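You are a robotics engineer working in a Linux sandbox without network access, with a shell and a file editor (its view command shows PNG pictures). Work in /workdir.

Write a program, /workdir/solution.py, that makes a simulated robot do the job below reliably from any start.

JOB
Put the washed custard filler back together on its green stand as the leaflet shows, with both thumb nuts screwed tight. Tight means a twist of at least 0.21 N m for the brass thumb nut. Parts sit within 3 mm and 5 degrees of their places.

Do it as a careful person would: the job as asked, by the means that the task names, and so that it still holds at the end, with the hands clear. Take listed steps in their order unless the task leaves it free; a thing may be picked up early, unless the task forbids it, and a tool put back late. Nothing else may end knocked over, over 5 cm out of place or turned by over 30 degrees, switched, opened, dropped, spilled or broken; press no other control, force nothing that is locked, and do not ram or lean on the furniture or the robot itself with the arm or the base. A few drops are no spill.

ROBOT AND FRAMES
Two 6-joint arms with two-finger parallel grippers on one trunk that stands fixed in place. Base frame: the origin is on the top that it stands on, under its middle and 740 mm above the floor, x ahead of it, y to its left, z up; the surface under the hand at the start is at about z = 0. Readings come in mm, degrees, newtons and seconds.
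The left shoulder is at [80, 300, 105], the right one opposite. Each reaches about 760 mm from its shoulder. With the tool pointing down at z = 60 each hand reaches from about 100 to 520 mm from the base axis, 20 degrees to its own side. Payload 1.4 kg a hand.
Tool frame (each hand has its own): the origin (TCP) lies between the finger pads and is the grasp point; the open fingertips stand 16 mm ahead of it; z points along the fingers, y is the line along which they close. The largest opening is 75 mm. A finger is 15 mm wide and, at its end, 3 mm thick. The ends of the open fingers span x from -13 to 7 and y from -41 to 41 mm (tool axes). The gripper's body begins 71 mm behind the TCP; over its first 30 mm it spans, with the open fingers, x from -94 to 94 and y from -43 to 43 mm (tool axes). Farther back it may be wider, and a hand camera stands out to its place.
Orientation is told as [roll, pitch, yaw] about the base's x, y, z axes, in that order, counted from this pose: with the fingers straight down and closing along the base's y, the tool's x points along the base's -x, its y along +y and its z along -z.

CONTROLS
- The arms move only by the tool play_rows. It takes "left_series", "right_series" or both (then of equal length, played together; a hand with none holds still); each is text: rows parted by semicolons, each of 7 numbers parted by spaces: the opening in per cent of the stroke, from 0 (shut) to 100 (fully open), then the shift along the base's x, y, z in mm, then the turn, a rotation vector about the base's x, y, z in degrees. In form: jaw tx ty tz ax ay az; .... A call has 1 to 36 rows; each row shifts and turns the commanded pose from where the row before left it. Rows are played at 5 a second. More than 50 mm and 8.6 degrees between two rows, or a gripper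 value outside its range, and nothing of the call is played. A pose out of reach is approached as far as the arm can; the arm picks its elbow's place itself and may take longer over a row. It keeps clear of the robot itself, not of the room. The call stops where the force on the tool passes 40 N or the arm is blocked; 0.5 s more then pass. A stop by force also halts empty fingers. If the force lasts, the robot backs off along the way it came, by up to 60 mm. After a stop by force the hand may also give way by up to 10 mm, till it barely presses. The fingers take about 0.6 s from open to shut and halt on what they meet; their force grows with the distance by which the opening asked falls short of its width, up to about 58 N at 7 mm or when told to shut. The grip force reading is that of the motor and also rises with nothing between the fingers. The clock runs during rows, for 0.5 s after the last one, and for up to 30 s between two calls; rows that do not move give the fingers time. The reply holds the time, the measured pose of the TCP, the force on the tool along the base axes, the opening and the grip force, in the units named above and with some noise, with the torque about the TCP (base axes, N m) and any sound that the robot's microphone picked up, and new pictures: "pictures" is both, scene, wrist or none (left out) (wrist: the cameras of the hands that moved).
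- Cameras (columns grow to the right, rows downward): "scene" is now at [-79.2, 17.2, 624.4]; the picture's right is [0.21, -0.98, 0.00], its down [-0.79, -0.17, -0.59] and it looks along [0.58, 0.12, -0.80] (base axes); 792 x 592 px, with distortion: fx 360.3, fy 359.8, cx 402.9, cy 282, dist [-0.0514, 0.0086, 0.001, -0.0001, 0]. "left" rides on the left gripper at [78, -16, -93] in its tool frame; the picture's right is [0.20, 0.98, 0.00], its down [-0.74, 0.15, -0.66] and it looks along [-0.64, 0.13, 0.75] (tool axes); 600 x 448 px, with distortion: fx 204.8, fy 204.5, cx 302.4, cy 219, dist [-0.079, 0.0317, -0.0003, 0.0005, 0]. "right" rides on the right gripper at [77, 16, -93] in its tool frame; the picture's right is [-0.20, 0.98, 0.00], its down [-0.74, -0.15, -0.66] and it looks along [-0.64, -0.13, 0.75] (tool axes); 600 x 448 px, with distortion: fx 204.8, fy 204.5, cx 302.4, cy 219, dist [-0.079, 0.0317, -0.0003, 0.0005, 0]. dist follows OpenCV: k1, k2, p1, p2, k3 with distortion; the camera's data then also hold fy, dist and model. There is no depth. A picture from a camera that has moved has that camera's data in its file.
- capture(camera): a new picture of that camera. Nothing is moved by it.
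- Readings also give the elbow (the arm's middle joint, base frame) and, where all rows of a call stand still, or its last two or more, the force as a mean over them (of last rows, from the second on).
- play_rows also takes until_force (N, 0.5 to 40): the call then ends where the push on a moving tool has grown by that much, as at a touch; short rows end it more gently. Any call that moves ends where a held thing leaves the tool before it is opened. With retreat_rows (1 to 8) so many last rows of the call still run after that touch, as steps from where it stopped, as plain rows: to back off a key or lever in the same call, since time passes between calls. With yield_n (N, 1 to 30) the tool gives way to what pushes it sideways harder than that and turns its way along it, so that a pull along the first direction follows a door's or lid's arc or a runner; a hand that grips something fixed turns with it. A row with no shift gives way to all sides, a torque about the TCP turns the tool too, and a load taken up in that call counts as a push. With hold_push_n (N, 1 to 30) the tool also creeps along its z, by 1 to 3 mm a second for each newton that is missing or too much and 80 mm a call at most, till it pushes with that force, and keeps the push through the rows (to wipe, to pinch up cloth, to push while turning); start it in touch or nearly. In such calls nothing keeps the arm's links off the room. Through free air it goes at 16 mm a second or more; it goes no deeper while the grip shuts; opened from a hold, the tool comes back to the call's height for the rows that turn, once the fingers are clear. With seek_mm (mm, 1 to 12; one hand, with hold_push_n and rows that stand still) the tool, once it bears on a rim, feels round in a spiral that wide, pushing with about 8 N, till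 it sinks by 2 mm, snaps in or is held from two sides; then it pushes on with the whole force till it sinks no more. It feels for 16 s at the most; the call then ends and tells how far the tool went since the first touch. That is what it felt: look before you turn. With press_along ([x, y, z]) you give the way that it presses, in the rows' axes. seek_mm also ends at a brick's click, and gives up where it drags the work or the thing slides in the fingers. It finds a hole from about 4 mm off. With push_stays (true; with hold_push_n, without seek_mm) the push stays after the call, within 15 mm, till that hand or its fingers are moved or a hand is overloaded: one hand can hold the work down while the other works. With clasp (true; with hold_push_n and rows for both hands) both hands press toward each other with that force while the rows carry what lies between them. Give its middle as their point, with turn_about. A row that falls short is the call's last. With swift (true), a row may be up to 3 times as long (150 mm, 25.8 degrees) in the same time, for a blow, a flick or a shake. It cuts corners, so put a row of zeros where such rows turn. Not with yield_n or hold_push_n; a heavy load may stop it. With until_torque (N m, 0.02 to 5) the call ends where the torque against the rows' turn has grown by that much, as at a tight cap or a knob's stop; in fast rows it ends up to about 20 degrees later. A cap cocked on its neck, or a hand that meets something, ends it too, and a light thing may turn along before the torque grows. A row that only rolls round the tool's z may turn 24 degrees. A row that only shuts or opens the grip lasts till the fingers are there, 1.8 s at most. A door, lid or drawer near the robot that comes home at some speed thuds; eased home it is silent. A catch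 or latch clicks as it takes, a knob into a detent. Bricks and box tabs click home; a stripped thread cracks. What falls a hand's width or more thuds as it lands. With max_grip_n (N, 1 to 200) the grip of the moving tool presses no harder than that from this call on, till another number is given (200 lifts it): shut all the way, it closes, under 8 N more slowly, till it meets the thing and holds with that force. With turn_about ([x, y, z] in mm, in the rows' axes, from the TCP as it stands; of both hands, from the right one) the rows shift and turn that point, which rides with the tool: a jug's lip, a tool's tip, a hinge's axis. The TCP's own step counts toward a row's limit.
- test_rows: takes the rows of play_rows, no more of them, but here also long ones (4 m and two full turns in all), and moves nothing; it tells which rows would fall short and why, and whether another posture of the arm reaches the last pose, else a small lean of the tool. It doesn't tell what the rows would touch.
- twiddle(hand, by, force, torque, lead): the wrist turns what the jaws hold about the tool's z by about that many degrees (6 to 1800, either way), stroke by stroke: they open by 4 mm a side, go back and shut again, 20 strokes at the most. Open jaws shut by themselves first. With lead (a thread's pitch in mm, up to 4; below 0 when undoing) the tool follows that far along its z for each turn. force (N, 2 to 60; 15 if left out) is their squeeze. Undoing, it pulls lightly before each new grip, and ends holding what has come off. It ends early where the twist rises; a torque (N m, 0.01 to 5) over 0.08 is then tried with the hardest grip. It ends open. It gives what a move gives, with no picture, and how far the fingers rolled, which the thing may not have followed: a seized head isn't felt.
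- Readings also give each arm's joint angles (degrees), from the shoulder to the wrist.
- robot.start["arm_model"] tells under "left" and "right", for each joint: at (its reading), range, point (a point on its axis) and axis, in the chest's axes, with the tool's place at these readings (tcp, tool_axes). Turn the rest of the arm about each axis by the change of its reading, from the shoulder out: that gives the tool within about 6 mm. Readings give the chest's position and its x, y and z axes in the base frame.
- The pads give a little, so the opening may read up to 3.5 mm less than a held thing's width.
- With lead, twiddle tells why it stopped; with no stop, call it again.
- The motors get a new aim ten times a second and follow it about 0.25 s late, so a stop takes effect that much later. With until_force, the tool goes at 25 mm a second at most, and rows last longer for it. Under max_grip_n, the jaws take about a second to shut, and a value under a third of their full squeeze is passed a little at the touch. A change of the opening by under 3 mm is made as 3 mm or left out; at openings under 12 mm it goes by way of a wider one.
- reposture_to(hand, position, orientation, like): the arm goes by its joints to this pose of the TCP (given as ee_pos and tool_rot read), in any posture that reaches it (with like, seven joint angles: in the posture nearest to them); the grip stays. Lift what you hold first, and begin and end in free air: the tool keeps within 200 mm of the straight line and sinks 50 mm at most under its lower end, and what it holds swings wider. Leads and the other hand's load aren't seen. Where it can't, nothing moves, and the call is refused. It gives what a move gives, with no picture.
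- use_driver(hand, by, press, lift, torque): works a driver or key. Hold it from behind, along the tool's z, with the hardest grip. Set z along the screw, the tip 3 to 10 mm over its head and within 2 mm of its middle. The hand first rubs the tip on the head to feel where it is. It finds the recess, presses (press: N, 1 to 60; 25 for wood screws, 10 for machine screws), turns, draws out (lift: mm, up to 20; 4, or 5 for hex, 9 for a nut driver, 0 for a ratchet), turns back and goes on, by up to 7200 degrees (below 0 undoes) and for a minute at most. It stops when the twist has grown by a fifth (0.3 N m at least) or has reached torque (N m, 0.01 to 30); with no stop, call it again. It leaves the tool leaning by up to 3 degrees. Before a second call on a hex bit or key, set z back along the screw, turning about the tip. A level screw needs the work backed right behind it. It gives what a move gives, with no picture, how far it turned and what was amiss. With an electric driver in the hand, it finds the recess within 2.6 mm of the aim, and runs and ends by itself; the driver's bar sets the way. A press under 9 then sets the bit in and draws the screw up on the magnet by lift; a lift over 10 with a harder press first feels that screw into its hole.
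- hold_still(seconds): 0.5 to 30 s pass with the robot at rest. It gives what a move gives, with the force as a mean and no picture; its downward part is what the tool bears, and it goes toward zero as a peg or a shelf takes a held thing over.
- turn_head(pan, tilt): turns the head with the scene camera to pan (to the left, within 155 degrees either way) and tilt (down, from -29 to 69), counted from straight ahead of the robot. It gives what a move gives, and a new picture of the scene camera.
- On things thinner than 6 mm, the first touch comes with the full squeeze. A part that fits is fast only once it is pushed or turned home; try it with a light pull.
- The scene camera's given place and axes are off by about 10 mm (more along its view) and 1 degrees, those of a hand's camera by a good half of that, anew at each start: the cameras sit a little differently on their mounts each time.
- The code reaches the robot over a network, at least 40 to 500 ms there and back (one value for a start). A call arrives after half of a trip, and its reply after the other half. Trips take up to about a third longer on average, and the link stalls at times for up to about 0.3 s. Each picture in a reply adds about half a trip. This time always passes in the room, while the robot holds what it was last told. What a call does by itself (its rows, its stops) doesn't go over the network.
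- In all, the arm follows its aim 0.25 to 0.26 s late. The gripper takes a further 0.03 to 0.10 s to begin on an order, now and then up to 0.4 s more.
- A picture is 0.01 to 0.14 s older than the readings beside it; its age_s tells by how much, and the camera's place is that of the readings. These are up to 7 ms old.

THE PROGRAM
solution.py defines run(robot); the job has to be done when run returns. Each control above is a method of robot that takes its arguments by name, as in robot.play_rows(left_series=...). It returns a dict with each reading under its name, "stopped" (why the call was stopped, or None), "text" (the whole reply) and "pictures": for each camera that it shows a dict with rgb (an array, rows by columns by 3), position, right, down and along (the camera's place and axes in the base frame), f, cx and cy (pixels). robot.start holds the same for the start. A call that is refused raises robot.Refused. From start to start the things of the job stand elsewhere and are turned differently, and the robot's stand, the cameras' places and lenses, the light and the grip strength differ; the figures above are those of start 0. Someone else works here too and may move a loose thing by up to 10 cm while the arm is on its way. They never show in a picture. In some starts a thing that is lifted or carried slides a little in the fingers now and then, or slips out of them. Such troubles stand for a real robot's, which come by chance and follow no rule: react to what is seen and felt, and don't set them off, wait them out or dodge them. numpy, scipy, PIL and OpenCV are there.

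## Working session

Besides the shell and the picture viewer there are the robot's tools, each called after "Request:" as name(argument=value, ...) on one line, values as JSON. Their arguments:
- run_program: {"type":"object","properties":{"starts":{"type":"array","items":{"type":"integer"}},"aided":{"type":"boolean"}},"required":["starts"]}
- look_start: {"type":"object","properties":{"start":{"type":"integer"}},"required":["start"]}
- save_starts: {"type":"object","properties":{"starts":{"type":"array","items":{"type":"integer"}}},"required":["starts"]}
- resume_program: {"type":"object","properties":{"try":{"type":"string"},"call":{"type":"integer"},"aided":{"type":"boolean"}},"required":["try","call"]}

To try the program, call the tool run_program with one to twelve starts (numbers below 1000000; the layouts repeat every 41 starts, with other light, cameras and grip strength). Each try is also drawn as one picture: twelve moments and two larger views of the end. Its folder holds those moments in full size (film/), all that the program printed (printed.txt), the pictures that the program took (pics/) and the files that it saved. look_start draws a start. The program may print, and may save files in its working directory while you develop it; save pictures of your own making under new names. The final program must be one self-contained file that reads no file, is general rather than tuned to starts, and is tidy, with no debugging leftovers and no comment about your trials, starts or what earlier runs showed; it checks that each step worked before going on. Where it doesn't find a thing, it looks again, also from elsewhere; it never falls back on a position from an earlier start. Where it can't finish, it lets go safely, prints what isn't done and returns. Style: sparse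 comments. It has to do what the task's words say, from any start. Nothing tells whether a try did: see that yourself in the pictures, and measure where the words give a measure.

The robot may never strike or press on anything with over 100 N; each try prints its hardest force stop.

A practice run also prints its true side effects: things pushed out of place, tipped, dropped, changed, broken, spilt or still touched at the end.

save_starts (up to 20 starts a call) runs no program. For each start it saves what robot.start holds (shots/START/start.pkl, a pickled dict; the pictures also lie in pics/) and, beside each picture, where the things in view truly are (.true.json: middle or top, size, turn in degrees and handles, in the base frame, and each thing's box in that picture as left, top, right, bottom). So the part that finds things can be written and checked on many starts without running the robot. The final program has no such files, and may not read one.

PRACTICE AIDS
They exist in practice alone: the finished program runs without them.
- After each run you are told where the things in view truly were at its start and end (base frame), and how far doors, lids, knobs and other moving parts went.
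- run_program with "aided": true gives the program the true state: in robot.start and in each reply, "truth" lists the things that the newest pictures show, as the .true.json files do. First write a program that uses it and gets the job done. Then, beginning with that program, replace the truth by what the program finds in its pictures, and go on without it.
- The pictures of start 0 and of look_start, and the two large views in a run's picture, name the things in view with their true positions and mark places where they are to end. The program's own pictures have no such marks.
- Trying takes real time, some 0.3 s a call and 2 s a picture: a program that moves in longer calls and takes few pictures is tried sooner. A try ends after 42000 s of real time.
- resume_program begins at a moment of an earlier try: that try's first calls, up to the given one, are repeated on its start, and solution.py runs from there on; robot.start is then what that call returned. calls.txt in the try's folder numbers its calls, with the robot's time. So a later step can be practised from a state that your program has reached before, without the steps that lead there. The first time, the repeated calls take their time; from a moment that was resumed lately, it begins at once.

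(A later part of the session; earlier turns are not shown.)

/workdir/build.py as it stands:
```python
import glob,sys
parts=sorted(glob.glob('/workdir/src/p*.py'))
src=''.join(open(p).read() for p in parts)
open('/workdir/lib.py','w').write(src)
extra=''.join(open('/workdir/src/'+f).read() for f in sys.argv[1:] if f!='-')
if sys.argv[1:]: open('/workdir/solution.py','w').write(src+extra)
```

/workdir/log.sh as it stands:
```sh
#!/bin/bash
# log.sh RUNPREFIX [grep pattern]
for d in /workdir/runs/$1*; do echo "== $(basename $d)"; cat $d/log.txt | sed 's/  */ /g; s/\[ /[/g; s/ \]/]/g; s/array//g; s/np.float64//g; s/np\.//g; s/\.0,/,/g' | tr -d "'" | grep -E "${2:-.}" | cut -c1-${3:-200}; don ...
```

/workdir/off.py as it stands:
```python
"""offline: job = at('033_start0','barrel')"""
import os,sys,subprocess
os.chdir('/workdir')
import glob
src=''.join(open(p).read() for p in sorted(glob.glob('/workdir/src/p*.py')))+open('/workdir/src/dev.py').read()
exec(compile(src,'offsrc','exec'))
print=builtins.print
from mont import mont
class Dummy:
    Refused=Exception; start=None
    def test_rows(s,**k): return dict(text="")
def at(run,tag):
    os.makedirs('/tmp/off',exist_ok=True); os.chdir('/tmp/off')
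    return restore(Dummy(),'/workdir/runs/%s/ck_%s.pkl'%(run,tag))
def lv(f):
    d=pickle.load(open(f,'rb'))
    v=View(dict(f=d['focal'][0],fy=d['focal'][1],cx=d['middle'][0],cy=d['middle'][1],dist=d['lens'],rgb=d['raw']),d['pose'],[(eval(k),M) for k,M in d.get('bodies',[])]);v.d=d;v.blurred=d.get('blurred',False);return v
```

```bash
cd /workdir && ./log.sh 070 . 170 | cut -c1-190 | head -150
```

```text
== 070_start174
[3 12s p1] scan head [gasket, plate, rack, bar, valve, piston, barrel, nut, nozzle] -> [barrel] 15.1s
[18 101s p12] scan head [gasket, plate, rack, bar, valve, piston, barrel, nut, nozzle] -> [barrel] 14.7s
[18 101s p12] scan hand [barrel] -> [barrel] 1.3s
[18 101s p12] scan hand [barrel] -> [barrel] 0.6s
[18 101s p12] scan hand [barrel] -> [barrel] 1.5s
[18 101s p12] scan hand [barrel] -> [barrel] 0.0s
[18 101s p12] scan hand [barrel] -> [barrel] 0.3s
[18 101s p12] scan hand [barrel] -> [barrel] 0.9s
[18 101s p12] scan hand [barrel] -> [barrel] 0.6s
[18 101s p12] scan hand [barrel] -> [barrel] 1.3s
[18 101s p12] scan hand [barrel] -> [barrel] 1.2s
[18 101s p12] scan hand [barrel] -> [barrel] 0.9s
[19 127s p13] scan head [barrel] -> [barrel] 2.2s
[20 131s p14] scan head [barrel] -> [] 3.3s
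[21 139s p15] refine barrel False [0.2 0.42 1.] at [376.24 423.04 68.6] lean 93.8 jump [0. 0. 0. 0. 0. 0.]
[21 139s p15] refine barrel False [0.2 0.42 1.] at [376.24 423.04 68.6] lean 93.8 jump [0. 0. 0. 0. 0. 0.]
[21 139s p15] doubt (barrel, [401, 442, -2.0], reject)
[21 139s p15] examine (barrel, [401, 442, 67.0], 94, 1.1)
[23 146s p16] scan head [barrel] -> [barrel] 2.6s
[24 153s p17] scan hand [barrel] -> [] 7.9s
[25 165s p18] examine (barrel, [348, 671, 35.0], 39, 1.0)
[25 165s p18] parts [(gasket, 190, 16, 0, 1.5), (plate, 396, -108, 17, 1.5), (rack, 325, 503, -1, 1.6), (bar, 108, 98, -1, 1.5), (valve, 295, 432, 24, 2.5), (valve, 294, 
[25 165s p18] checkpoint ready
[38 187s p20] pick (nut, left, [160, 444, -1.0], 17)
[42 202s p21] enter (nut, ([0.1, 0.2, 0.]))
[42 202s p21] lower [0. 122.4 160.4]
[45 207s p22] q nut True [0.88 0.72 1.]
[45 207s p22] on_seat (nut, 122, -0.1)
[138 273s p25] !! play_rows None {left hand out of reach, approached as far as the arm can: "row 8 (row 8: the arm would meet the robots body; short by 4.0 mm and 0.0 deg
[139 275s p25] shove (True, nut, [15, 168, 8.0])
[141 279s p26] examine (nut, [24, 176, 9.0], 0, 1.3)
[488 363s p29] shove (True, nut, [26, 172, 10.0])
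[508 381s p30] >> the nut cannot be taken as planned
[668 445s p33] pick (nut, left, [23, 175, 0.0], -4C)
[679 471s p36] put_down None
[679 471s p36] relay (nut, True, [300, 25, 8.0], 0)
[680 474s p37] examine (nut, [299, 23, 8.0], 0, 1.3)
[687 494s p39] pick (nut, left, [299, 22, -0.0], 24)
[691 506s p40] enter (nut, ([0.1, -0.3, 0.]))
[691 506s p40] lower [0.1 -122.7 160.8]
[694 510s p41] q nut True [0.88 0.64 1.]
[694 510s p41] on_seat (nut, -122, -0.0)
[694 510s p41] checkpoint nut
[695 515s p41] >> Not done: 1 x gasket not in place, 3 x nozzle not in place, 3 x valve not in place, 3 x barrel not in place, 1 x plate not in place, 3 x piston not in p
== 070_start215
[3 13s p1] scan head [gasket, plate, rack, bar, valve, piston, barrel, nut, nozzle] -> [barrel] 15.6s
[17 101s p12] scan head [gasket, plate, rack, bar, valve, piston, barrel, nut, nozzle] -> [] 15.7s
[18 123s p13] examine (barrel, [432, 473, 32.0], 0, 1.4)
[18 123s p13] parts [(gasket, 189, 19, -1, 1.6), (plate, 394, -105, 17, 1.5), (rack, 323, 506, -2, 1.5), (bar, 107, 101, 3, 1.8), (valve, 292, 435, 24, 2.7), (valve, 291,
[18 123s p13] checkpoint ready
[40 152s p15] pick (nut, left, [153, 445, -0.0], 24)
[44 167s p16] enter (nut, ([0.1, 0.2, 0.]))
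[44 167s p16] lower [0.2 122.5 160.8]
[47 172s p17] q nut True [0.85 0.53 1.]
[47 172s p17] on_seat (nut, 122, -0.1)
[208 282s p20] shove (True, nut, [-2, 166, 10.0])
[210 287s p21] examine (nut, [14, 170, 8.0], 0, 1.4)
[225 305s p23] !! play_rows None {left hand out of reach, approached as far as the arm can: "row 1 (row 1: the arm would meet the robots body; short by 4.0 mm and 2.0 deg
[231 319s p25] pick (nut, left, [12, 171, 1.0], -22)
[236 336s p26] enter (nut, ([-0. , -0.4, -0.]))
[237 338s p26] lower [0.2 -121.8 159.9]
[240 342s p27] q nut True [0.9 0.72 1.]
[240 342s p27] on_seat (nut, -122, -0.6)
[240 342s p27] checkpoint nut
[241 350s p27] >> Not done: 1 x gasket not in place, 3 x nozzle not in place, 3 x valve not in place, 3 x barrel not in place, 1 x plate not in place, 3 x piston not in p
== 070_start256
[3 13s p1] scan head [gasket, plate, rack, bar, valve, piston, barrel, nut, nozzle] -> [barrel] 15.3s
[19 114s p12] scan head [gasket, plate, rack, bar, valve, piston, barrel, nut, nozzle] -> [barrel] 15.5s
[19 114s p12] scan hand [barrel] -> [barrel] 1.0s
[19 114s p12] scan hand [barrel] -> [barrel] 0.3s
[19 114s p12] scan hand [barrel] -> [barrel] 0.3s
[19 114s p12] scan hand [barrel] -> [barrel] 0.1s
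[19 114s p12] scan hand [barrel] -> [barrel] 0.3s
[19 114s p12] scan hand [barrel] -> [barrel] 0.3s
[19 114s p12] scan hand [barrel] -> [barrel] 1.4s
[19 114s p12] scan hand [barrel] -> [barrel] 0.5s
[19 114s p12] scan hand [barrel] -> [barrel] 0.9s
[19 114s p12] scan hand [barrel] -> [barrel] 0.5s
[20 137s p13] scan head [barrel] -> [barrel] 2.1s
[21 141s p14] scan head [barrel] -> [] 2.7s
[21 141s p14] parts [(gasket, 189, 17, 2, 1.6), (plate, 395, -107, 16, 1.5), (rack, 324, 504, -1, 1.6), (bar, 108, 98, 1, 1.8), (valve, 293, 502, 24, 2.3), (valve, 293, 4
[21 141s p14] checkpoint ready
[34 164s p16] refine nut False [-0.01 0. 1.] at [158.12 441.5 0.52] lean 0.1 jump [0. 0. 0. 0. 0. 0.]
[34 164s p16] refine nut False [-0.01 0. 1.] at [158.12 441.5 0.52] lean 0.1 jump [0. 0. 0. 0. 0. 0.]
[34 164s p16] doubt (nut, [158, 441, 9.0], reject)
[34 164s p16] >> the nut is not where it was
[36 166s p17] adopt nut [121. 352. 9.] lean 0 match 1.26
[36 166s p17] scan hand [nut] -> [] 0.9s
[37 175s p18] examine (nut, [121, 353, 9.0], 0, 1.3)
[192 224s p18] shove (False, nut, [43, 172, 9.0])
[229 284s p20] pick (bar, right, [110, 99, -0.0], 10/-0)
[237 305s p22] put_down None
[237 305s p22] relay (bar, True, [463, -106, 25.0], 0)
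[239 315s p23] examine (nut, [44, 171, 9.0], 0, 1.1)
[556 452s p26] shove (True, nut, [140, 190, 10.0])
[557 455s p27] refine nut False [-0. 0. 1.] at [139.9 190.27 1.13] lean 0.2 jump [0. 0. 0. 0. 0. 0.]
[557 455s p27] refine nut False [-0. 0. 1.] at [139.9 190.27 1.13] lean 0.2 jump [0. 0. 0. 0. 0. 0.]
[557 455s p27] doubt (nut, [140, 190, 10.0], reject)
[557 455s p27] examine (nut, [44, 171, 10.0], 0, 1.2)
[566 496s p28] gauge True [0.84 0.69 0.46] jump [-0.47 1.78 -1.77 0.43 -0.03 -0.17] stand [358.82 227.83] -1.1
[566 496s p28] scan hand [nut] -> [nut] 0.0s
[586 523s p30] pick (nut, left, [121, 352, 1.0], -5C)
[596 549s p33] put_down None
[596 549s p33] relay (nut, True, [500, 150, 8.0], 0)
[597 557s p34] examine (nut, [502, 150, 9.0], 0, 1.3)
[598 563s p35] scan hand [nut] -> [nut] 1.4s
[604 580s p36] pick (nut, left, [500, 149, 2.0], 17)
[607 591s p37] enter (nut, ([-0.2, 0.3, 0.]))
[607 591s p37] lower [-0.4 122.6 159.4]
[610 595s p38] q nut True [0.92 0.76 1.]
[610 595s p38] on_seat (nut, 122, -0.0)
[610 595s p38] scan hand [nut] -> [nut] 3.6s
[612 604s p39] scan head [nut] -> [nut] 1.7s
[613 608s p40] scan head [nut] -> [nut] 1.8s
[614 612s p41] scan head [nut] -> [nut] 2.0s
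[615 619s p42] adopt nut [80. 185. 7.] lean 1 match 1.26
[615 619s p42] scan hand [nut] -> [] 0.9s
[616 624s p43] examine (nut, [80, 186, 8.0], 0, 1.1)
[738 704s p46] shove (True, nut, [166, 236, 8.0])
[740 710s p47] refine nut False [-0.03 0. 1.] at [166.43 236.24 -0.29] lean 0.2 jump [0. 0. 0. 0. 0. 0.]
[740 710s p47] refine nut False [-0.03 0. 1.] at [166.43 236.24 -0.29] lean 0.2 jump [0. 0. 0. 0. 0. 0.]
[740 710s p47] doubt (nut, [166, 236, 8.0], reject)
[740 710s p47] examine (nut, [79, 187, 8.0], 0, 1.3)
[740 710s p47] scan hand [nut] -> [nut] 0.0s
[742 717s p48] adopt nut [104. 198. 9.] lean 0 match 1.28
[742 717s p48] scan head [nut] -> [] 1.7s
[743 726s p49] examine (nut, [106, 197, 9.0], 0, 1.3)
[953 784s p50] >> the nut cannot be taken as planned
[1053 867s p53] shove (True, nut, [33, 123, 9.0])
[1054 872s p54] examine (nut, [43, 123, 9.0], 0, 1.0)
[1074 901s p56] pick (nut, left, [41, 124, 1.0], -22)
[1077 914s p57] enter (nut, ([-0.4, 0.2, 0.]))
[1077 914s p57] lower [-0.8 -121.5 159.7]
[1080 918s p58] q nut True [0.84 0.83 1.]
[1080 918s p58] on_seat (nut, -122, 0.0)
[1080 918s p58] checkpoint nut
[1081 925s p58] >> Not done: 1 x gasket not in place, 3 x nozzle not in place, 3 x valve not in place, 3 x barrel not in place, 1 x plate not in place, 3 x piston not in 
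== 070_start282
[3 12s p1] scan head [gasket, plate, rack, bar, valve, piston, barrel, nut, nozzle] -> [] 14.2s
[16 86s p12] scan head [gasket, plate, rack, bar, valve, piston, barrel, nut, nozzle] -> [] 12.5s
[16 86s p12] parts [(gasket, 304, -211, 17, 1.5), (plate, 397, -213, 12, 1.4), (rack, 326, 399, 0, 1.5), (bar, 533, -214, -1, 1.8), (valve, 297, 329, 23, 2.4), (valve, 29
[16 86s p12] checkpoint ready
[31 124s p14] pick (nut, left, [164, 73, -1.0], 10)
[39 147s p16] enter (nut, ([0.6, -0.5, -0.]))
[39 147s p16] lower [0.6 121.5 160.6]
[42 151s p17] q nut True [0.83 0.69 1.]
[42 151s p17] on_seat (nut, 122, -0.2)
[62 180s p20] !! play_rows None {right hand out of reach, approached as far as the arm can: "row 1 (row 1: the arm would meet the robots body; short by 10.0 mm and 1.0 de
[62 180s p20] pick (nut, right, [73, 175, 1.0], 45)
```

```bash
cd /workdir && cat src/p7_job.py
```

```text
# ---------------------------------------------------------------- moving and looking

class Lost(Trouble):
    pass


class Missing(Trouble):
    pass


class Worker:
    """Takes the arms through free air, one at a time, and finds things."""

    def __init__(self, robot):
        self.robot, self.world = robot, World(robot)
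        self.arms, self.calibration = self.world.arms, self.world.calibration
        self.mishaps = Trouble, robot.Refused, ArithmeticError, LookupError, ValueError

    def holds(self, arm):
        return arm.held is not None and abs(arm.opening + 1.5 - width(arm.held.kind, arm.grip)) < 6

    def check_hold(self, arm):
        if arm.held and not self.holds(arm):
            raise Lost(f'the {arm.held.kind} is not in the fingers')

    def move(self, arm, path, **options):
        ran = arm.follow(path, **options)
        self.check_hold(arm)
        if not ran:
            raise Trouble(f'the {arm.name} arm was stopped: {arm.reply["stopped"] or "it fell short"}')

    def travel(self, arm, goal, margin=25., **options):
        if not arm.room(goal) > -3:
            raise Trouble('a place is out of reach')
        arm.trim[:] = 0
        if abs(goal - arm.angles()).max() > .3:
            planner = max((Planner(self.world, arm, guard=guard) for guard in (ROOMY, SNUG)),
                          key=lambda option: min(option.gap(q, arm.span(), 4) for q in (arm.angles(), goal)))
            self.move(arm, arm.swing(planner.route(goal, margin)), **options)
            arm.suspect(arm.reach(goal.clip(*arm.limits())), 6)

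    def slide(self, arm, M, step=8., **options):
        self.move(arm, arm.straight(arm.tool(), M, step), **options)

    def hover(self, arm, M, tolerance):
        self.travel(arm, arm.run_up(arm.eased(shifted(M, 6 * UP), 2 * LEAN))[0], 15)
        arm.settle(arm.eased(M, 2 * LEAN), tolerance, tries=2, picture=True)

    def rise(self, arm, height, kind=None, **options):
        for up in np.linspace(height, 5, 5):
            M = arm.eased(shifted(arm.tool(), up * UP), LEAN + up / 6, PAD, kind in STRIPS)
            if arm.room(arm.solve(M)) > -1:
                arm.shift(M, 6, **options)
                break
        self.check_hold(arm)

    def back_off(self, arm):
        """Gets clear of the robot's body, whose guard lets the hand go only some ways."""
        roomy, snug = (Planner(self.world, arm, guard=guard) for guard in (ROOMY, SNUG))
        least = min(snug.gap(arm.angles(), arm.span()), 4) - 1
        ways = [arm.solve(arm.eased(shifted(arm.tool(), d), LEAN)) for d in box((-25, 0, 25), (-25, 0, 25), (10, 40))]
        for q in sorted((q for q in ways if arm.room(q) > 0), key=lambda q: -roomy.gap(q, arm.span(), 60)):
            if snug.gap(q, arm.span()) > least and arm.allowed([q]):
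                return arm.play(arm.aims([q]), 1)

    def park(self, arm):
        if not parked(arm):
            self.travel(arm, PARK)

    def take_turn(self, arm):
        self.park(self.arms[arm is self.arms[0]])

    def overview(self, pan=8, tilt=53):
        reply = self.robot.turn_head(pan=pan, tilt=tilt)
        for arm in self.arms:
            arm.read(reply)
        return self.world.scene_view(reply['pictures']['scene'])

    def look(self, arm):
        view, stretched = self.world.wrist_view(arm), int(arm.stretched(arm.tool()))
        self.calibration.loosen(4 * stretched, stretched)
        view.gauged = self.world.gauge(view)
        self.calibration.loosen(4 * stretched, stretched)
        return view

    def peek(self, arm, points, earlier, margin=25., **options):
        """Looks at the points from a new side."""
        self.take_turn(arm)
        earlier.append(Planner(self.world, arm).vantage(points, earlier, margin + 5, **options))
        self.travel(arm, earlier[-1], margin, picture=True)
        return self.look(arm)

    def outlooks(self, near):
        """Views of the table from more and more places, those near a point first."""
        for arm in self.arms:
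            if not parked(arm):
                yield self.look(arm)
        for pan, tilt in (8, 53), (40, 58), (-25, 58):
            for arm in self.arms:
                self.park(arm)
            yield self.overview(pan, tilt)
        regions, earlier = [near[:2], near[:2], *product((130, 300, 500), (520, 300, 80, -150, -380))], []
        for x, y in sorted(regions, key=lambda region: length(region - near[:2])):
            points = box((x - 90, x, x + 90), (y - 100, y, y + 100), [15])
            try:
                yield self.peek(self.arms[int(y < 0)], points, earlier, 35, distances=(220, 400))
            except Trouble as trouble:
                print(trouble)

    def examine(self, part):
        """Takes a close look at a part; if it is not there, it counts as missing from its former place."""
        part.seen_from = 260
        arm = max(self.arms, key=lambda option: option.side * part.pose[1, 3] + 100 * (not parked(option)))
        view = self.peek(arm, apply(part.pose, part.shape.corners), [], 15, distances=(130, 230), of=part)
        if not self.world.bears_out(view, part, 12, 1):
            part.pose = part.former

    def confirm(self):
        """Examines the parts that have strayed or that matched only weakly."""
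        for part in self.world.parts:
            if part.kind in FITS and part.loose() and (part.strayed or part.match < 1.15) and part.seen_from > 260:
                self.examine(part)

    def seek(self, enough, most=None):
        """Looks for missing parts till enough of them are known."""
        world = self.world
        self.confirm()
        if not enough():
            near = [part.middle() for part in world.parts if part.doubted] or [np.array([200, 500])]
            for view in islice(self.outlooks(near[-1]), most):
                world.scan(view)
                self.confirm()
                if enough():
                    break
            else:
                world.ghosts *= bool(most)
        world.unsettled = False
        return enough()

    def survey(self):
        """Finds the stand, gauges both arms on it, and then finds the parts."""
        world = self.world
        for arm in self.arms:
            world.gauge_gripper(arm)
        world.find_stand(world.scene_view(self.robot.start['pictures']['scene']))
        for arm in self.arms:
            self.move(arm, arm.swing([arm.angles(), arm.angles() - [0, 30, 0, 0, 0, 0], PARK]))
        for pan in 8, 30, -15:
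            view = self.overview(pan)
            if world.has_stand and world.gauge(view) or world.find_stand(view):
                break
        else:
            raise Trouble('the stand is not to be seen')
        world.find_leaflet(view)
        world.scan(view)
        corners = [*box((-55, 55), (-140, 0, 140), [8]), *box([0], STUDS, (SHELF, STUD_TOP))]
        points, views = apply(self.calibration.stand(), corners), []
        for arm in self.arms:
            tried, good = [], 0
            while good < 5 and len(tried) < 9:
                try:
                    views.append(self.peek(arm, points, tried, 45 if good < 2 else 25))
                    good += views[-1].gauged
                except Trouble as trouble:
                    print(trouble)
                    tried.append(arm.angles())
            self.park(arm)
        world.parts, world.fixtures = [], {}
        view = self.overview()
        world.gauge(view)
        world.find_leaflet(view)
        world.scan(view)
        for view in views:
            world.review(view)
            world.scan(view)
        try:
            self.seek(lambda: not world.missing())
        except Trouble as trouble:
            print(trouble)


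# ---------------------------------------------------------------- the job

STEPS = {'gasket': (0,), 'nozzle': STATIONS, 'valve': STATIONS, 'barrel': STATIONS, 'plate': (0,), 'nut': STUDS,
         'piston': STATIONS, 'bar': (0,)}
GUIDES = {'gasket': STUDS, 'plate': STUDS, 'bar': STATIONS}
PUSH_FITS = ('nozzle', 'piston', 'bar')
FORCES = {'piston': 30, 'bar': 16}
GIVE = .19
TWIST = .5


class Screwer:
    """Turns a nut that sits on its stud, stroke by stroke."""

    OPEN = FITS['nut'].width + 14

    def __init__(self, job, nut):
        self.job, self.nut = job, nut
        seat = job.calibration.stand() @ pose([0, nut.seat[1, 3], CLAMPED])
        plans = [(arm, *plan_strokes(job.world, arm, nut, seat)) for arm in job.arms]
        self.arm, self.sweep, self.tilt, self.yaw = max(plans, key=lambda p: p[1] / (2.5 + parked(p[0]) + p[0].snags))
        if not self.sweep:
            raise Trouble('a nut cannot be turned')
        arm = self.arm
        job.take_turn(arm)
        arm.jaw = self.OPEN
        job.hover(arm, self.at(0, 20), 1.2)
        job.look(arm)
        arm.shift(self.at(0), 3)

    def at(self, angle, higher=0.):
        _, y, z = self.nut.seat[:3, 3]
        place = pose([0, y, max(z - PITCH * angle / 360, CLAMPED) + higher])
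        return self.job.calibration.stand() @ place @ holding('nut', self.yaw - angle, self.tilt)

    def arc(self, start, end, step=7):
        t = np.linspace(0, 1, int(abs(end - start) / step) + 2)[1:]
        angles = start + (end - start) * (t + t * t * (3 - 2 * t)) / 2
        return self.arm.solve(np.array([self.at(angle) for angle in angles]))

    def angle(self):
        return max(-offset(self.arm.tool(), self.at(0))[5], 0)

    def grip(self, force):
        """Opens, turns back and takes the nut anew."""
        arm = self.arm
        if not arm.jaw:
            self.job.move(arm, self.arc(self.angle(), 0, 12), still=2, jaw=self.OPEN, swift=True)
        arm.play(still=1, jaw=0, max_grip_n=force)
        if abs(arm.opening + 1.5 - FITS['nut'].width) > 5:
            self.leave()
            raise Trouble('the nut is not between the fingers')

    def count(self):
        angle = self.angle()
        self.nut.seat = shifted(self.nut.seat, -PITCH * angle / 360 * UP)
        return angle

    def run_down(self, lowest):
        """Turns lightly till the nut is so low or bears; tells whether it bears."""
        arm, bears = self.arm, False
        while not bears and self.nut.seat[2, 3] > lowest + .08:
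            self.grip(25)
            end = min(self.sweep, (self.nut.seat[2, 3] - lowest) / PITCH * 360)
            if self.nut.seat[2, 3] > CLAMPED + .8:
                arm.play(arm.aims(self.arc(0, end, 12), 1), 1, swift=True)
            else:
                arm.play(arm.aims(self.arc(0, end, 6), 1), 1, until_torque=.15)
            bears = 'torque' in str(arm.reply['stopped']) or arm.moment[2] > .22 or self.angle() < end / 4
            if bears:
                arm.relax()
            self.count()
        return bears

    def tighten(self):
        """Turns with the full grip till the twist is reached; returns how far that took."""
        arm, turned = self.arm, 0.
        while turned < 720:
            self.grip(200)
            aim, twist, most = 0., 0., 0.
            while aim < self.sweep and twist < TWIST and twist > most - .15:
                aim += 2 if twist > .2 or aim < 6 else 5
                arm.play(arm.aims(self.arc(aim - 1, aim), 1), 1)
                twist = arm.moment[2]
                most = max(most, twist)
            arm.relax()
            turned += max(self.count(), 1)
            if most > .8 * TWIST:
                return turned
            turned += 30
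        raise Trouble('a nut does not come tight')

    def leave(self):
        """Lets go and makes sure that the nut stands as low as its turns say."""
        job, nut = self.job, self.nut
        self.arm.set_jaw(self.OPEN)
        job.calibration.loosen(.4, .15)
        job.rise(self.arm, 26, picture=True)
        seat, counted = pose([0, nut.seat[1, 3], CLAMPED]), nut.seat[2, 3] - CLAMPED
        proud = job.on_seat(self.arm, nut, seat)
        if proud is None:
            job.world.doubt(nut)
            raise Trouble('the nut is not on its stud')
        if proud > max(counted, 0) + 2.5:
            nut.seat = shifted(seat, min(proud, FITS['nut'].seat - CLAMPED) * UP)
            raise Trouble('the nut has not gone down as far as it was turned')


class Job(Worker):
    def __init__(self, robot):
        super().__init__(robot)
        self.clamped = False

    def placed(self, kind):
        return [part for part in self.world.parts if part.kind == kind and part.home]

    def free(self, kind):
        taken = [part.seat[1, 3] for part in self.placed(kind)]
        return [y for y in STEPS[kind] if y not in taken]

    def loose(self, kind):
        return [part for part in self.world.parts if part.kind == kind and part.loose()]

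    def goal(self, kind, y):
        """The poses in which a part can be let go at a station, and how far it comes down onto them."""
        fit = FITS[kind]
        return self.calibration.stand() @ settings(kind, pose([0, y, fit.release])), fit.entry - fit.release + 12

    def overlook(self, arm, part, M):
        """Takes the hand high over its grasp M, leaned or shifted outward as far as that takes, or else to
        some other place from which it sees the part."""
        planner, outward = Planner(self.world, arm), arm.outward(M[:3, 3])
        height = max(125 - M[2, 3], part.over(M) + 45)
        options = product((0, 25, 50, -25, -50), range(0, 50, 5), (0, 25, 60, -25))
        for out, more, higher in sorted(options, key=lambda option: np.abs(option) @ [.6, 1, .08]):
            over = arm.leaned(shifted(M, (height + higher) * UP + out * outward)[None], more, PAD, False)[0]
            q = arm.solve(over)
            if arm.room(q) > 0 and not arm.stretched(over) and planner.gap(q, arm.jaw) > 8:
                return self.travel(arm, q, picture=True)
        q = planner.vantage(apply(part.pose, part.shape.corners), (), 15, (140, 260), part)
        self.travel(arm, q, 15, picture=True)

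    def sight(self, view, part, sigma):
        if not self.world.bears_out(view, part, sigma):
            raise Trouble(f'the {part.kind} is not where it was')

    def plan(self, part, places, rise, arms=None):
        plan = plan_move(self.world, part, places, rise, arms)
        if not plan.arm:
            raise Trouble(f'the {part.kind} cannot be taken as planned')
        return plan

    def reach_for(self, arm, part, grasp):
        """Brings the open fingers round a part after a last look at it; returns their pose in its frame,
        or None if the part is too far from where it was."""
        part.failed.append(grasp)
        hold = inverse(part.pose) @ grasp
        self.hover(arm, shifted(grasp, (part.over(grasp) + 15) * UP), 1.8)
        self.sight(self.look(arm), part, 2)
        if length(offset(part.pose @ hold, grasp)) > 12:
            part.failed.pop()
            return None
        self.slide(arm, shifted(part.pose @ hold, 6 * UP), 5, still=0)
        arm.settle(part.pose @ hold, 1.1)
        return hold

    def pick(self, part, places, rise):
        """Takes a loose part so that it can be brought to one of the places; returns the arm."""
< truncated lines 352-450 >
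...part, places, rise):
        """Moves a part to where it can be taken in a way that suits its place, or else into the open, or
        else moves what hinders it."""
        world = self.world
        if movable(world, part):
            if self.relay(part, lambda stops: onward(world, part, stops, places, rise)):
                return
            if not part.awkward or self.clear_away(part, part):
                part.awkward = True
                return
        others = neighbours(world, part)
        if any(movable(world, part, [other]) and self.clear_away(other, part) for other in others):
            return
        part.cornered = True
        if movable(world, part) and self.clear_away(part, part) or self.shove(part):
            return
        part.failed = []
        if not any(self.clear_away(other, part) for other in others):
            if part.match < 1.3:
                world.reject(part)
            raise Trouble(f'no way to bring the {part.kind}')

    def uncover(self, kind):
        """Moves a strip that may lie on a missing part."""
        for part in chain(*map(self.loose, STRIPS[::-1])):
            if part.origin is None and self.clear_away(part, part):
                return
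        raise Missing(f'a {kind} is not to be found')

    def aimed(self, arm, place, height):
        """The tool's pose that holds the part over a place on the stand with its foot at a height."""
        M = self.calibration.stand() @ shifted(place, (height - place[2, 3]) * UP) @ inverse(arm.grip)
        return arm.eased(M, LEAN + 2, arm.grip[:3, 3], arm.held.kind in STRIPS)

    def foot(self, arm):
        return inverse(self.calibration.stand()) @ arm.tool() @ arm.grip

    def inspect(self, arm):
        """Checks the held part, and measures it if the last move took a picture."""
        self.check_hold(arm)
        if arm.name in arm.reply.get('pictures', {}):
            self.world.weigh(self.look(arm), arm)

    def arrive(self, arm, seat):
        """Brings the held part over its seat. A strip would hide the stand, so it stops beside it first."""
        kind, planner = arm.held.kind, Planner(self.world, arm)
        height = max(FITS[kind].entry + 14, 132)
        if kind in STRIPS:
            over, *sides = (self.aimed(arm, shifted(seat, [x, 0, 0]), height) for x in (0, -65, 65))
            stops = [arm.solve(M) for M in sides if arm.stretched(M) <= arm.stretched(over)]
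            stops = [q for q in stops if arm.room(q) > 1 and planner.gap(q, arm.span()) > 15]
            for q in sorted(stops, key=lambda q: length(q - arm.angles())):
                self.travel(arm, q, picture=True)
                self.inspect(arm)
        self.travel(arm, arm.solve(self.aimed(arm, seat, height)), picture=True)
        self.inspect(arm)

    def enter(self, arm, seat):
        """Starts the held part on its guides and returns where they are, or None. Each miss makes the
        places near it less likely, and the next try goes to the likeliest."""
        kind = arm.held.kind
        fit, guides = FITS[kind], box([0], GUIDES.get(kind, [0]), [0])
        asides = RNG.normal(0, [1, 1, 0, 0, 0, .25], (200, 6)) * (1 + fit.catch) / 2
        asides = np.vstack([np.zeros(6), asides, -asides])
        spots = np.array([apply(nudge(seat, d), guides)[:, :2] for d in asides])
        hits, odds = np.exp(-(length(spots[:, None] - spots).max(2) / fit.catch) ** 2), np.ones(len(asides))
        place, depth = seat, 7.5 if kind in (*STRIPS, 'nut') else 10
        for _ in range(14):
            over = self.aimed(arm, place, fit.entry + 5)
            arm.settle(over, .8 + fit.catch / 3, 2)
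            path = [*arm.approach(over), *arm.straight(over, self.aimed(arm, place, fit.entry - depth), 2)]
            arm.play(arm.aims(path), 1, picture=kind in STRIPS)
            if self.foot(arm)[2, 3] > fit.entry - depth + 3.5:
                arm.play(arm.aims(path[-1:], 2.5), 1, picture=kind in STRIPS)
            self.inspect(arm)
            at = apply(self.foot(arm), guides)
            inside, near = at[:, 2] < fit.entry - depth + 4.5, length(spots - at[:, :2]) < fit.catch
            odds *= np.where((near | ~inside).all(1), 1, .15)
            if inside.all():
                return nudge(seat, odds @ asides / odds.sum())
            odds *= np.where(near.all(1), .3, 1)
            place = nudge(seat, asides[(hits @ odds).argmax()])
            self.rise(arm, fit.entry + 7 - at[:, 2].min(), kind, picture=True)
            self.inspect(arm)
        return None

    def lower(self, arm, place):
        """Lowers the held part on its guides, swaying it where it passes the threads or sticks."""
        kind, stalls = arm.held.kind, 0
        height, threaded = FITS[kind].release, GUIDES.get(kind) == STUDS
        z = self.foot(arm)[2, 3]
        while z > height + 1.5 and stalls < (5 if threaded else 2):
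            if stalls or threaded and z > THREAD_END - 4:
                goal, start = max(z - 10, height - 2), RNG.uniform(0, 360)
                tools = [self.aimed(arm, shifted(place, 2.5 * np.sin(6 * np.pi * t) * about(2, start + 180 * t)[0]),
                                    z + t * (goal - z)) for t in np.linspace(0, 1, 25)[1:]]
                arm.play(arm.aims(arm.solve(np.array(tools))), 1, picture=threaded)
                self.inspect(arm)
            else:
                goal = max(z - 18, height)
                arm.shift(self.aimed(arm, place, goal), 3)
            before, z = z, self.foot(arm)[2, 3]
            stalls = stalls + 1 if z > (before + goal) / 2 else 0

    def push(self, arm, home, most):
        """Pushes down to the tool pose home, harder while nothing gives; tells whether it got there."""
        force = 4
        left = arm.tool()[2, 3] - home[2, 3]
        while force <= most and abs(arm.bend(arm.angles(), force)).max() < 21:
            path = arm.solve(np.array([shifted(home, max(left - ahead, 0) * UP) for ahead in (2, 3, 4)]))
            if not arm.play(arm.aims(path, [force - 2, force - 1, force]), 1):
                break
            before, left = left, arm.tool()[2, 3] - home[2, 3] + GIVE * max(force - 10, 0)
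            if left > before - 1:
                if left < (1.2 if force > 8 else 0):
                    return True
                force += 4
        return False

    def press(self, part, seat):
        """Pushes a part home, gripped so that it stays straight; returns the arm. A piston that is nearly
        down is pushed by its collar instead, which also sets it upright."""
        kind, proud, opening = part.kind, part.seat[2, 3] - seat[2, 3], FITS[part.kind].width + 12
        options = [(cost, M) for cost, tools in grasps(Part(kind, self.calibration.stand() @ seat)) for M in tools]
        costs, tools = map(np.array, zip(*options))
        for arm in sorted(self.arms, key=parked):
            k = Planner(self.world, arm, [part], PARK).best(tools, opening, proud + 15, kind, 2 * costs)[1]
            if k is not None:
                break
        else:
            raise Trouble(f'the {kind} cannot be pressed')
        self.take_turn(arm)
        arm.jaw, home = opening, shifted(tools[k], 1.5 * UP)
        grasp = shifted(home, proud * UP)
        self.hover(arm, shifted(grasp, (part.over(grasp) + 10) * UP), 2)
        arm.settle(grasp, 1.)
        if kind == 'piston' and proud < 5:
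            self.push(arm, shifted(home, -8 * UP), 24)
        else:
            arm.set_jaw(0)
            self.push(arm, home, 36)
        arm.relax()
        arm.set_jaw(opening)
        self.rise(arm, part.over(grasp) + proud + 15, kind, picture=True)
        return arm

    def on_seat(self, arm, part, seat):
        """How far the part stands above its seat, by up to three looks; None if it is not there."""
        view, tried, heights = self.look(arm), [arm.angles()], []
        while True:
            found = self.world.seated(view, part, seat, FITS[part.kind].entry + 3 - seat[2, 3])
            heights += [] if found is None else [found[2, 3] - seat[2, 3]]
            if heights and (heights[-1] < 2 or heights[-1] > 4 and part.kind in PUSH_FITS) or len(tried) == 3:
                return min(heights, default=None)
            view = self.peek(arm, apply(self.calibration.stand() @ seat, part.shape.corners), tried, 15,
                             distances=(130, 220))

    def verify(self, arm, part):
        """Makes sure that a part which was let go at its station is home."""
        seat = shifted(part.seat, (FITS[part.kind].seat - part.seat[2, 3]) * UP)
        for presses in range(3):
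            proud = self.on_seat(arm, part, seat)
            if proud is None:
                self.world.doubt(part)
                raise Trouble(f'the {part.kind} is not in its place')
            if proud < (2 if part.kind in PUSH_FITS and not presses else 2.8):
                part.seat, part.home = seat, True
                return
            part.seat = shifted(seat, proud * UP)
            if part.kind not in PUSH_FITS:
                part.pose, part.seat = self.calibration.stand() @ part.seat, None
                break
            arm = self.press(part, seat)
        raise Trouble(f'the {part.kind} is not right down')

    def insert(self, arm, seat):
        """Takes the held part down its guides; tells whether the fingers may open."""
        kind = arm.held.kind
        fit = FITS[kind]
        try:
            place = self.enter(arm, seat)
            if place is None:
                return False
            if kind in FORCES:
                self.push(arm, self.aimed(arm, place, fit.seat), FORCES[kind])
            else:
                self.lower(arm, place)
        except Lost as lost:
            print(lost)
            return True
        return self.foot(arm)[2, 3] < max(fit.entry - 9, fit.release + 4.5)

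    def mount(self, arm, stations):
        """Puts the held part on the first of the stations that its grip allows."""
        part, kind = arm.held, arm.held.kind
        for y in stations:
            k = Planner(self.world, arm).setting(kind, arm.grip, *self.goal(kind, y))[1]
            if k is not None:
                break
        else:
            return self.set_aside(arm)
        seat = settings(kind, pose([0, y, FITS[kind].seat]))[k]
        self.arrive(arm, seat)
        if not self.insert(arm, seat):
            self.rise(arm, 20, kind)
            self.set_aside(arm)
            for piston in self.placed('piston') * (kind == 'bar'):
                self.press(piston, piston.seat)
            raise Trouble(f'the {kind} does not go in')
        part.seat = seat
        self.release(arm)
        self.verify(arm, part)

    def install(self, kind):
        """Does the next thing that brings a part of this kind nearer its place."""
        world, free = self.world, self.free(kind)
        for arm in self.arms:
            if arm.held:
                return self.mount(arm, free) if arm.held.kind == kind and not arm.held.cornered else self.set_aside(arm)
        for part in world.parts:
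            part.cornered = False
            if part.seat is not None and not part.home:
                return self.verify(min(self.arms, key=parked), part)
        if world.unsettled:
            self.seek(lambda: not any(part.doubted for part in world.parts), 7)
        if not self.seek(lambda: self.loose(kind)):
            return self.uncover(kind)
        loose = self.loose(kind)
        costs = {(part, y): plan_move(world, part, *self.goal(kind, y)).cost for part in loose for y in free}
        order = min(permutations(free), key=lambda ys: sum(min(costs[pair], 200) for pair in zip(loose, ys)))
        part, y = min(zip(loose, order), key=costs.get)
        if costs[part, y] == np.inf:
            return self.make_way(part, *self.goal(kind, y))
        self.mount(self.pick(part, *self.goal(kind, y)), [y, *free])

    def clamp(self):
        """Screws both nuts down evenly, since one alone would tip the plate, and tightens them in turn."""
        nuts = self.placed('nut')
        for nut, lowest in zip(nuts, (CLAMPED + .4, CLAMPED - 2)):
            screwer = Screwer(self, nut)
            screwer.run_down(lowest)
            screwer.leave()
        for count in range(8):
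            screwer = Screwer(self, nuts[count % 2])
            turned = screwer.tighten()
            screwer.leave()
            if count > 1 and turned < 15:
                self.clamped = True
                return
        raise Trouble('the nuts keep turning')

    def recover(self):
        """Frees the hands after something went wrong."""
        for arm in self.arms:
            if not parked(arm):
                guarded = arm.guarded()
                arm.relax()
                arm.snags += 1
                if arm.held and (arm.snags > 3 or not self.holds(arm)):
                    self.let_go(arm)
                    continue
                if not arm.held and arm.jaw < arm.opening - 3:
                    arm.set_jaw(min(arm.opening + 14, 75))
                if guarded:
                    self.back_off(arm)
                if Planner(self.world, arm).gap(arm.angles(), arm.opening) < 12:
                    self.rise(arm, 35, arm.held and arm.held.kind)

    def persist(self, action, done, tries):
        troubled = False
        while tries > 0:
            tries -= 1
            try:
                if troubled:
                    self.recover()
                troubled = False
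                action()
            except self.mishaps as trouble:
                print(trouble)
                troubled = True
                tries -= 10 * isinstance(trouble, Missing)
            if done():
                return
        raise Trouble('too many tries have failed')

    def fill(self, kind):
        def advance():
            return self.install(kind) if self.free(kind) else self.clamp()

        def done():
            return not self.free(kind) and (self.clamped or kind != 'nut')

        self.persist(advance, done, 24 + 4 * len(STEPS[kind]))

    def withdraw(self):
        for arm in self.arms:
            if arm.held:
                self.put_down(arm, chain([arm.held.origin[None]], rests(self.world, arm.held)))
            self.park(arm)

    def undone(self):
        left = [f'{len(self.free(kind))} x {kind} not in place' for kind in STEPS if self.free(kind)]
        return left + ['nuts not tight'] * (not self.clamped)


def run(robot):
    job = Job(robot)
    try:
        job.survey()
        for kind in STEPS:
            job.fill(kind)
    except job.mishaps as trouble:
        print('Giving up:', trouble)
    try:
        job.persist(job.withdraw, lambda: all(parked(arm) and not arm.held for arm in job.arms), 8)
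    except Trouble:
        print('Not done: the hands are not clear')
    print('Not done: ' + ', '.join(job.undone()) if job.undone() else 'The filler is together and both nuts are tight.')
```

```bash
cd /workdir && ./log.sh 070_start282 . 170 | cut -c1-190 | tail -8; cat all.sh; timeout 570 ./all.sh dry.py 2>&1 | cut -c1-200 | tail -50
```

```text
[62 180s p20] pick (nut, right, [73, 175, 1.0], 45)
[64 185s p21] gauge True [0.74 0.87 0.7] jump [-2.54 -0.16 -0.79 0.02 0.29 0.16] stand [368.87 115.8] 1.84
[68 195s p21] enter (nut, ([0.1, 0.1, 0.]))
[68 195s p21] lower [0.3 -121.9 159.7]
[71 199s p22] q nut True [0.78 0.34 1.]
[71 199s p22] on_seat (nut, -122, 0.0)
[71 199s p22] checkpoint nut
[72 204s p22] >> Not done: 1 x gasket not in place, 3 x nozzle not in place, 3 x valve not in place, 3 x barrel not in place, 1 x plate not in place, 3 x piston not in pl
#!/bin/bash
(python $1 $(seq 0 2 ${2:-40}) > /tmp/a.txt 2>&1 & python $1 $(seq 1 2 ${2:-40}) > /tmp/b.txt 2>&1; wait); sort -n -s /tmp/a.txt /tmp/b.txt
0 c1  15s
1 c1 noz>l[150,-75,8] screw:L90 q48 23s
2 c1  18s
3 c1 gas:R q61(38/-66) screw:R90 q47 17s
4 c1  17s
5 c1  18s
6 c1 bar>l[305,-110,16] bar:R q51(53/58) 19s
7 c1 pla>r[255,-80,16] bar>r[255,-60,16] bar:R q59(53/58) 25s
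8 c1  16s
9 c1  18s
10 c1  14s
11 c1 screw:R90 q48 20s
12 c1 bar>r[305,-110,16] bar:R q63(53/-44) 20s
13 c1  17s
14 c1 pla:R q61(38/-12) bar:R q55(45/0) 15s
15 c1 gas:L q60(38/-48) pla>r[305,-230,16] 24s
16 c1 bar:R q56(45/-58) 15s
17 c1  17s
18 c1  15s
19 c1 screw:L90 q49 bar>r[150,0,0] 23s
20 c1 gas:R q61(17/66) pla:R q60(31/0) screw:L90 q42 17s
21 c1 screw:R90 q49 17s
22 c1 bar>r[225,50,0] 22s
23 c1 bar>r[225,0,0] bar:L q56(45/30) 20s
24 c1 screw:L90 q50 18s
25 c1 bar:R q51(53/-58) 15s
26 c1  15s
27 c1 noz>l[175,0,8] pickS-bar 22s
28 c1 bar>r[255,-60,16] 17s
29 c1 gas:R q55(17/-66) pla:R q55(31/-0) screw:L90 q49 bar:R q56(38/30) 14s
30 c1 screw:R90 q55 16s
31 c1 gas:R q60(10/-0) 15s
32 c1  17s
33 c1 screw:L90 q52 18s
34 c1 bar>r[305,-110,16] bar:R q64(53/-58) 17s
35 c1 bar>r[305,-210,16] 18s
36 c1 pickS-bar bar:R q36(38/44) 20s
37 c1 gas:R q61(17/66) screw:L90 q49 17s
38 c1 pla:R q56(38/-12) bar>r[305,-210,16] 17s
39 c1  14s
40 c1 gas:R q54(17/66) pla:R q56(31/0) 16s
```

```bash
cd /workdir && sed -n 348,452p src/p7_job.py
```

```text
        return hold

    def pick(self, part, places, rise):
        """Takes a loose part so that it can be brought to one of the places; returns the arm."""
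        world, kind = self.world, part.kind
        _, arm, grasp, arm.jaw = self.plan(part, places, rise)
        self.take_turn(arm)
        part.failed.append(grasp)
        self.overlook(arm, part, grasp)
        part.failed.pop()
        view = self.look(arm)
        self.sight(view, part, 8)
        world.review(view)
        world.scan(view)
        for _ in range(3):
            _, _, grasp, arm.jaw = self.plan(part, places, rise, [arm])
            if (hold := self.reach_for(arm, part, grasp)) is not None:
                break
        else:
            raise Trouble(f'the {kind} keeps shifting')
        arm.set_jaw(0, FITS[kind].squeeze)
        arm.held, arm.grip, arm.snags, part.arm = part, inverse(arm.tool()) @ part.pose, 0, arm
        arm.grip[1, 3] -= apply(arm.grip @ hold, PAD)[1]
        arm.taken, part.origin = arm.grip, part.pose
        self.check_hold(arm)
        foot = part.origin[2, 3]
        self.rise(arm, 40 if foot < 60 else max(FITS[kind].entry + 12 - foot, 25), kind)
        return arm

    def release(self, arm):
        part = arm.held
        part.pose = arm.tool() @ arm.grip
        arm.relax()
        arm.set_jaw(width(part.kind, arm.grip) + 12)
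        part.arm = arm.held = None
        self.calibration.loosen(.4, .15)
        if sideways(arm.tool()):
            arm.shift(arm.tool() @ BACK, 6)
        self.rise(arm, max(part.over(arm.tool()), 0) + 22, part.kind, picture=True)

    def let_go(self, arm):
        """Gives up the held part, after lowering it onto whatever is below if it is still in the fingers."""
        part, planner, path = arm.held, Planner(self.world, arm), []
        while self.holds(arm):
            q = arm.solve(shifted(arm.tool(), -4 * (len(path) + 1) * UP))
            if arm.room(q) < 0 or planner.gap(q, arm.span(), 1) < 0:
                break
            path.append(q)
        if path:
            arm.play(arm.aims(path), 1)
        self.release(arm)
        self.world.doubt(part)

    def put_down(self, arm, choices):
        """Sets the held part down at the first of these places that its grip allows."""
        part, planner = arm.held, Planner(self.world, arm)
        for stops in choices:
            k = planner.setting(part.kind, arm.grip, stops, 40)[1]
            if k is not None:
                M = stops[k] @ inverse(arm.grip)
                self.hover(arm, shifted(M, 28 * UP), 2)
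                self.inspect(arm)
                M = stops[k] @ inverse(arm.grip)
                arm.settle(shifted(M, 2 * UP), 1., 2)
                arm.shift(shifted(M, -UP), 1)
                arm.play(still=8, jaw=arm.opening + 5)
                self.release(arm)
                part.pose, part.seen_from = settled(part.kind, stops[k]), np.inf
                return
        raise Trouble(f'no place to put the {part.kind} down')

    def set_aside(self, arm):
        self.put_down(arm, chain(rests(self.world, arm.held), [arm.held.origin[None]]))

    def relay(self, part, suits):
        """Moves a part to the first free place that suits; tells whether there was one."""
        for stops in rests(self.world, part):
            if plan_move(self.world, part, stops, 40).arm and suits(stops):
                self.put_down(self.pick(part, stops, 40), chain([stops], rests(self.world, part)))
                part.failed = []
                return True
        return False

    def clear_away(self, part, other):
        near = Obstacles([(other.shape, other.pose)])
        return self.relay(part, lambda stops: near.gap([(part.shape, stops[0])], 46, False) > 45)

    def shove(self, part):
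        """Pushes a part out of a corner with the shut fingers; tells whether there was a way."""
        plan, shift = plan_push(self.world, part)
        if not plan.arm:
            return False
        _, arm, start, arm.jaw = plan
        self.take_turn(arm)
        self.overlook(arm, part, start)
        if self.reach_for(arm, part, start) is not None:
            arm.shift(shifted(arm.tool(), shift), 4)
            part.former, part.pose = part.pose, shifted(part.pose, (arm.tool() - start)[:3, 3] * [1, 1, 0])
            part.failed, part.strayed, part.seen_from = [], True, np.inf
            self.rise(arm, part.over(start) + 20)
        return True

    def make_way(self, part, places, rise):
        """Moves a part to where it can be taken in a way that suits its place, or else into the open, or
        else moves what hinders it."""
```

```bash
cd /workdir && python build.py dev.py x0.py && python lint.py && tail -5 solution.py
```

```text
unused globals set()
attrs never set ['cost', 'simplices', 'width', 'OPEN', 'start', 'SLACK', 'search', 'STIFFNESS', 'Refused', 'turn_head', 'DRIFT', 'STAND', 'entry', 'play_rows', 'test_rows', 'SAG', 'FRICTION', 'catch', 'equations', 'CENTRES', 'SCENE', 'groups']
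attrs never read ['force']
long lines 0

def run(robot):
    global VERBOSE, UNTIL, CAP
    VERBOSE = False; UNTIL = None; CAP = 6000
    whole(fresh(robot))
```

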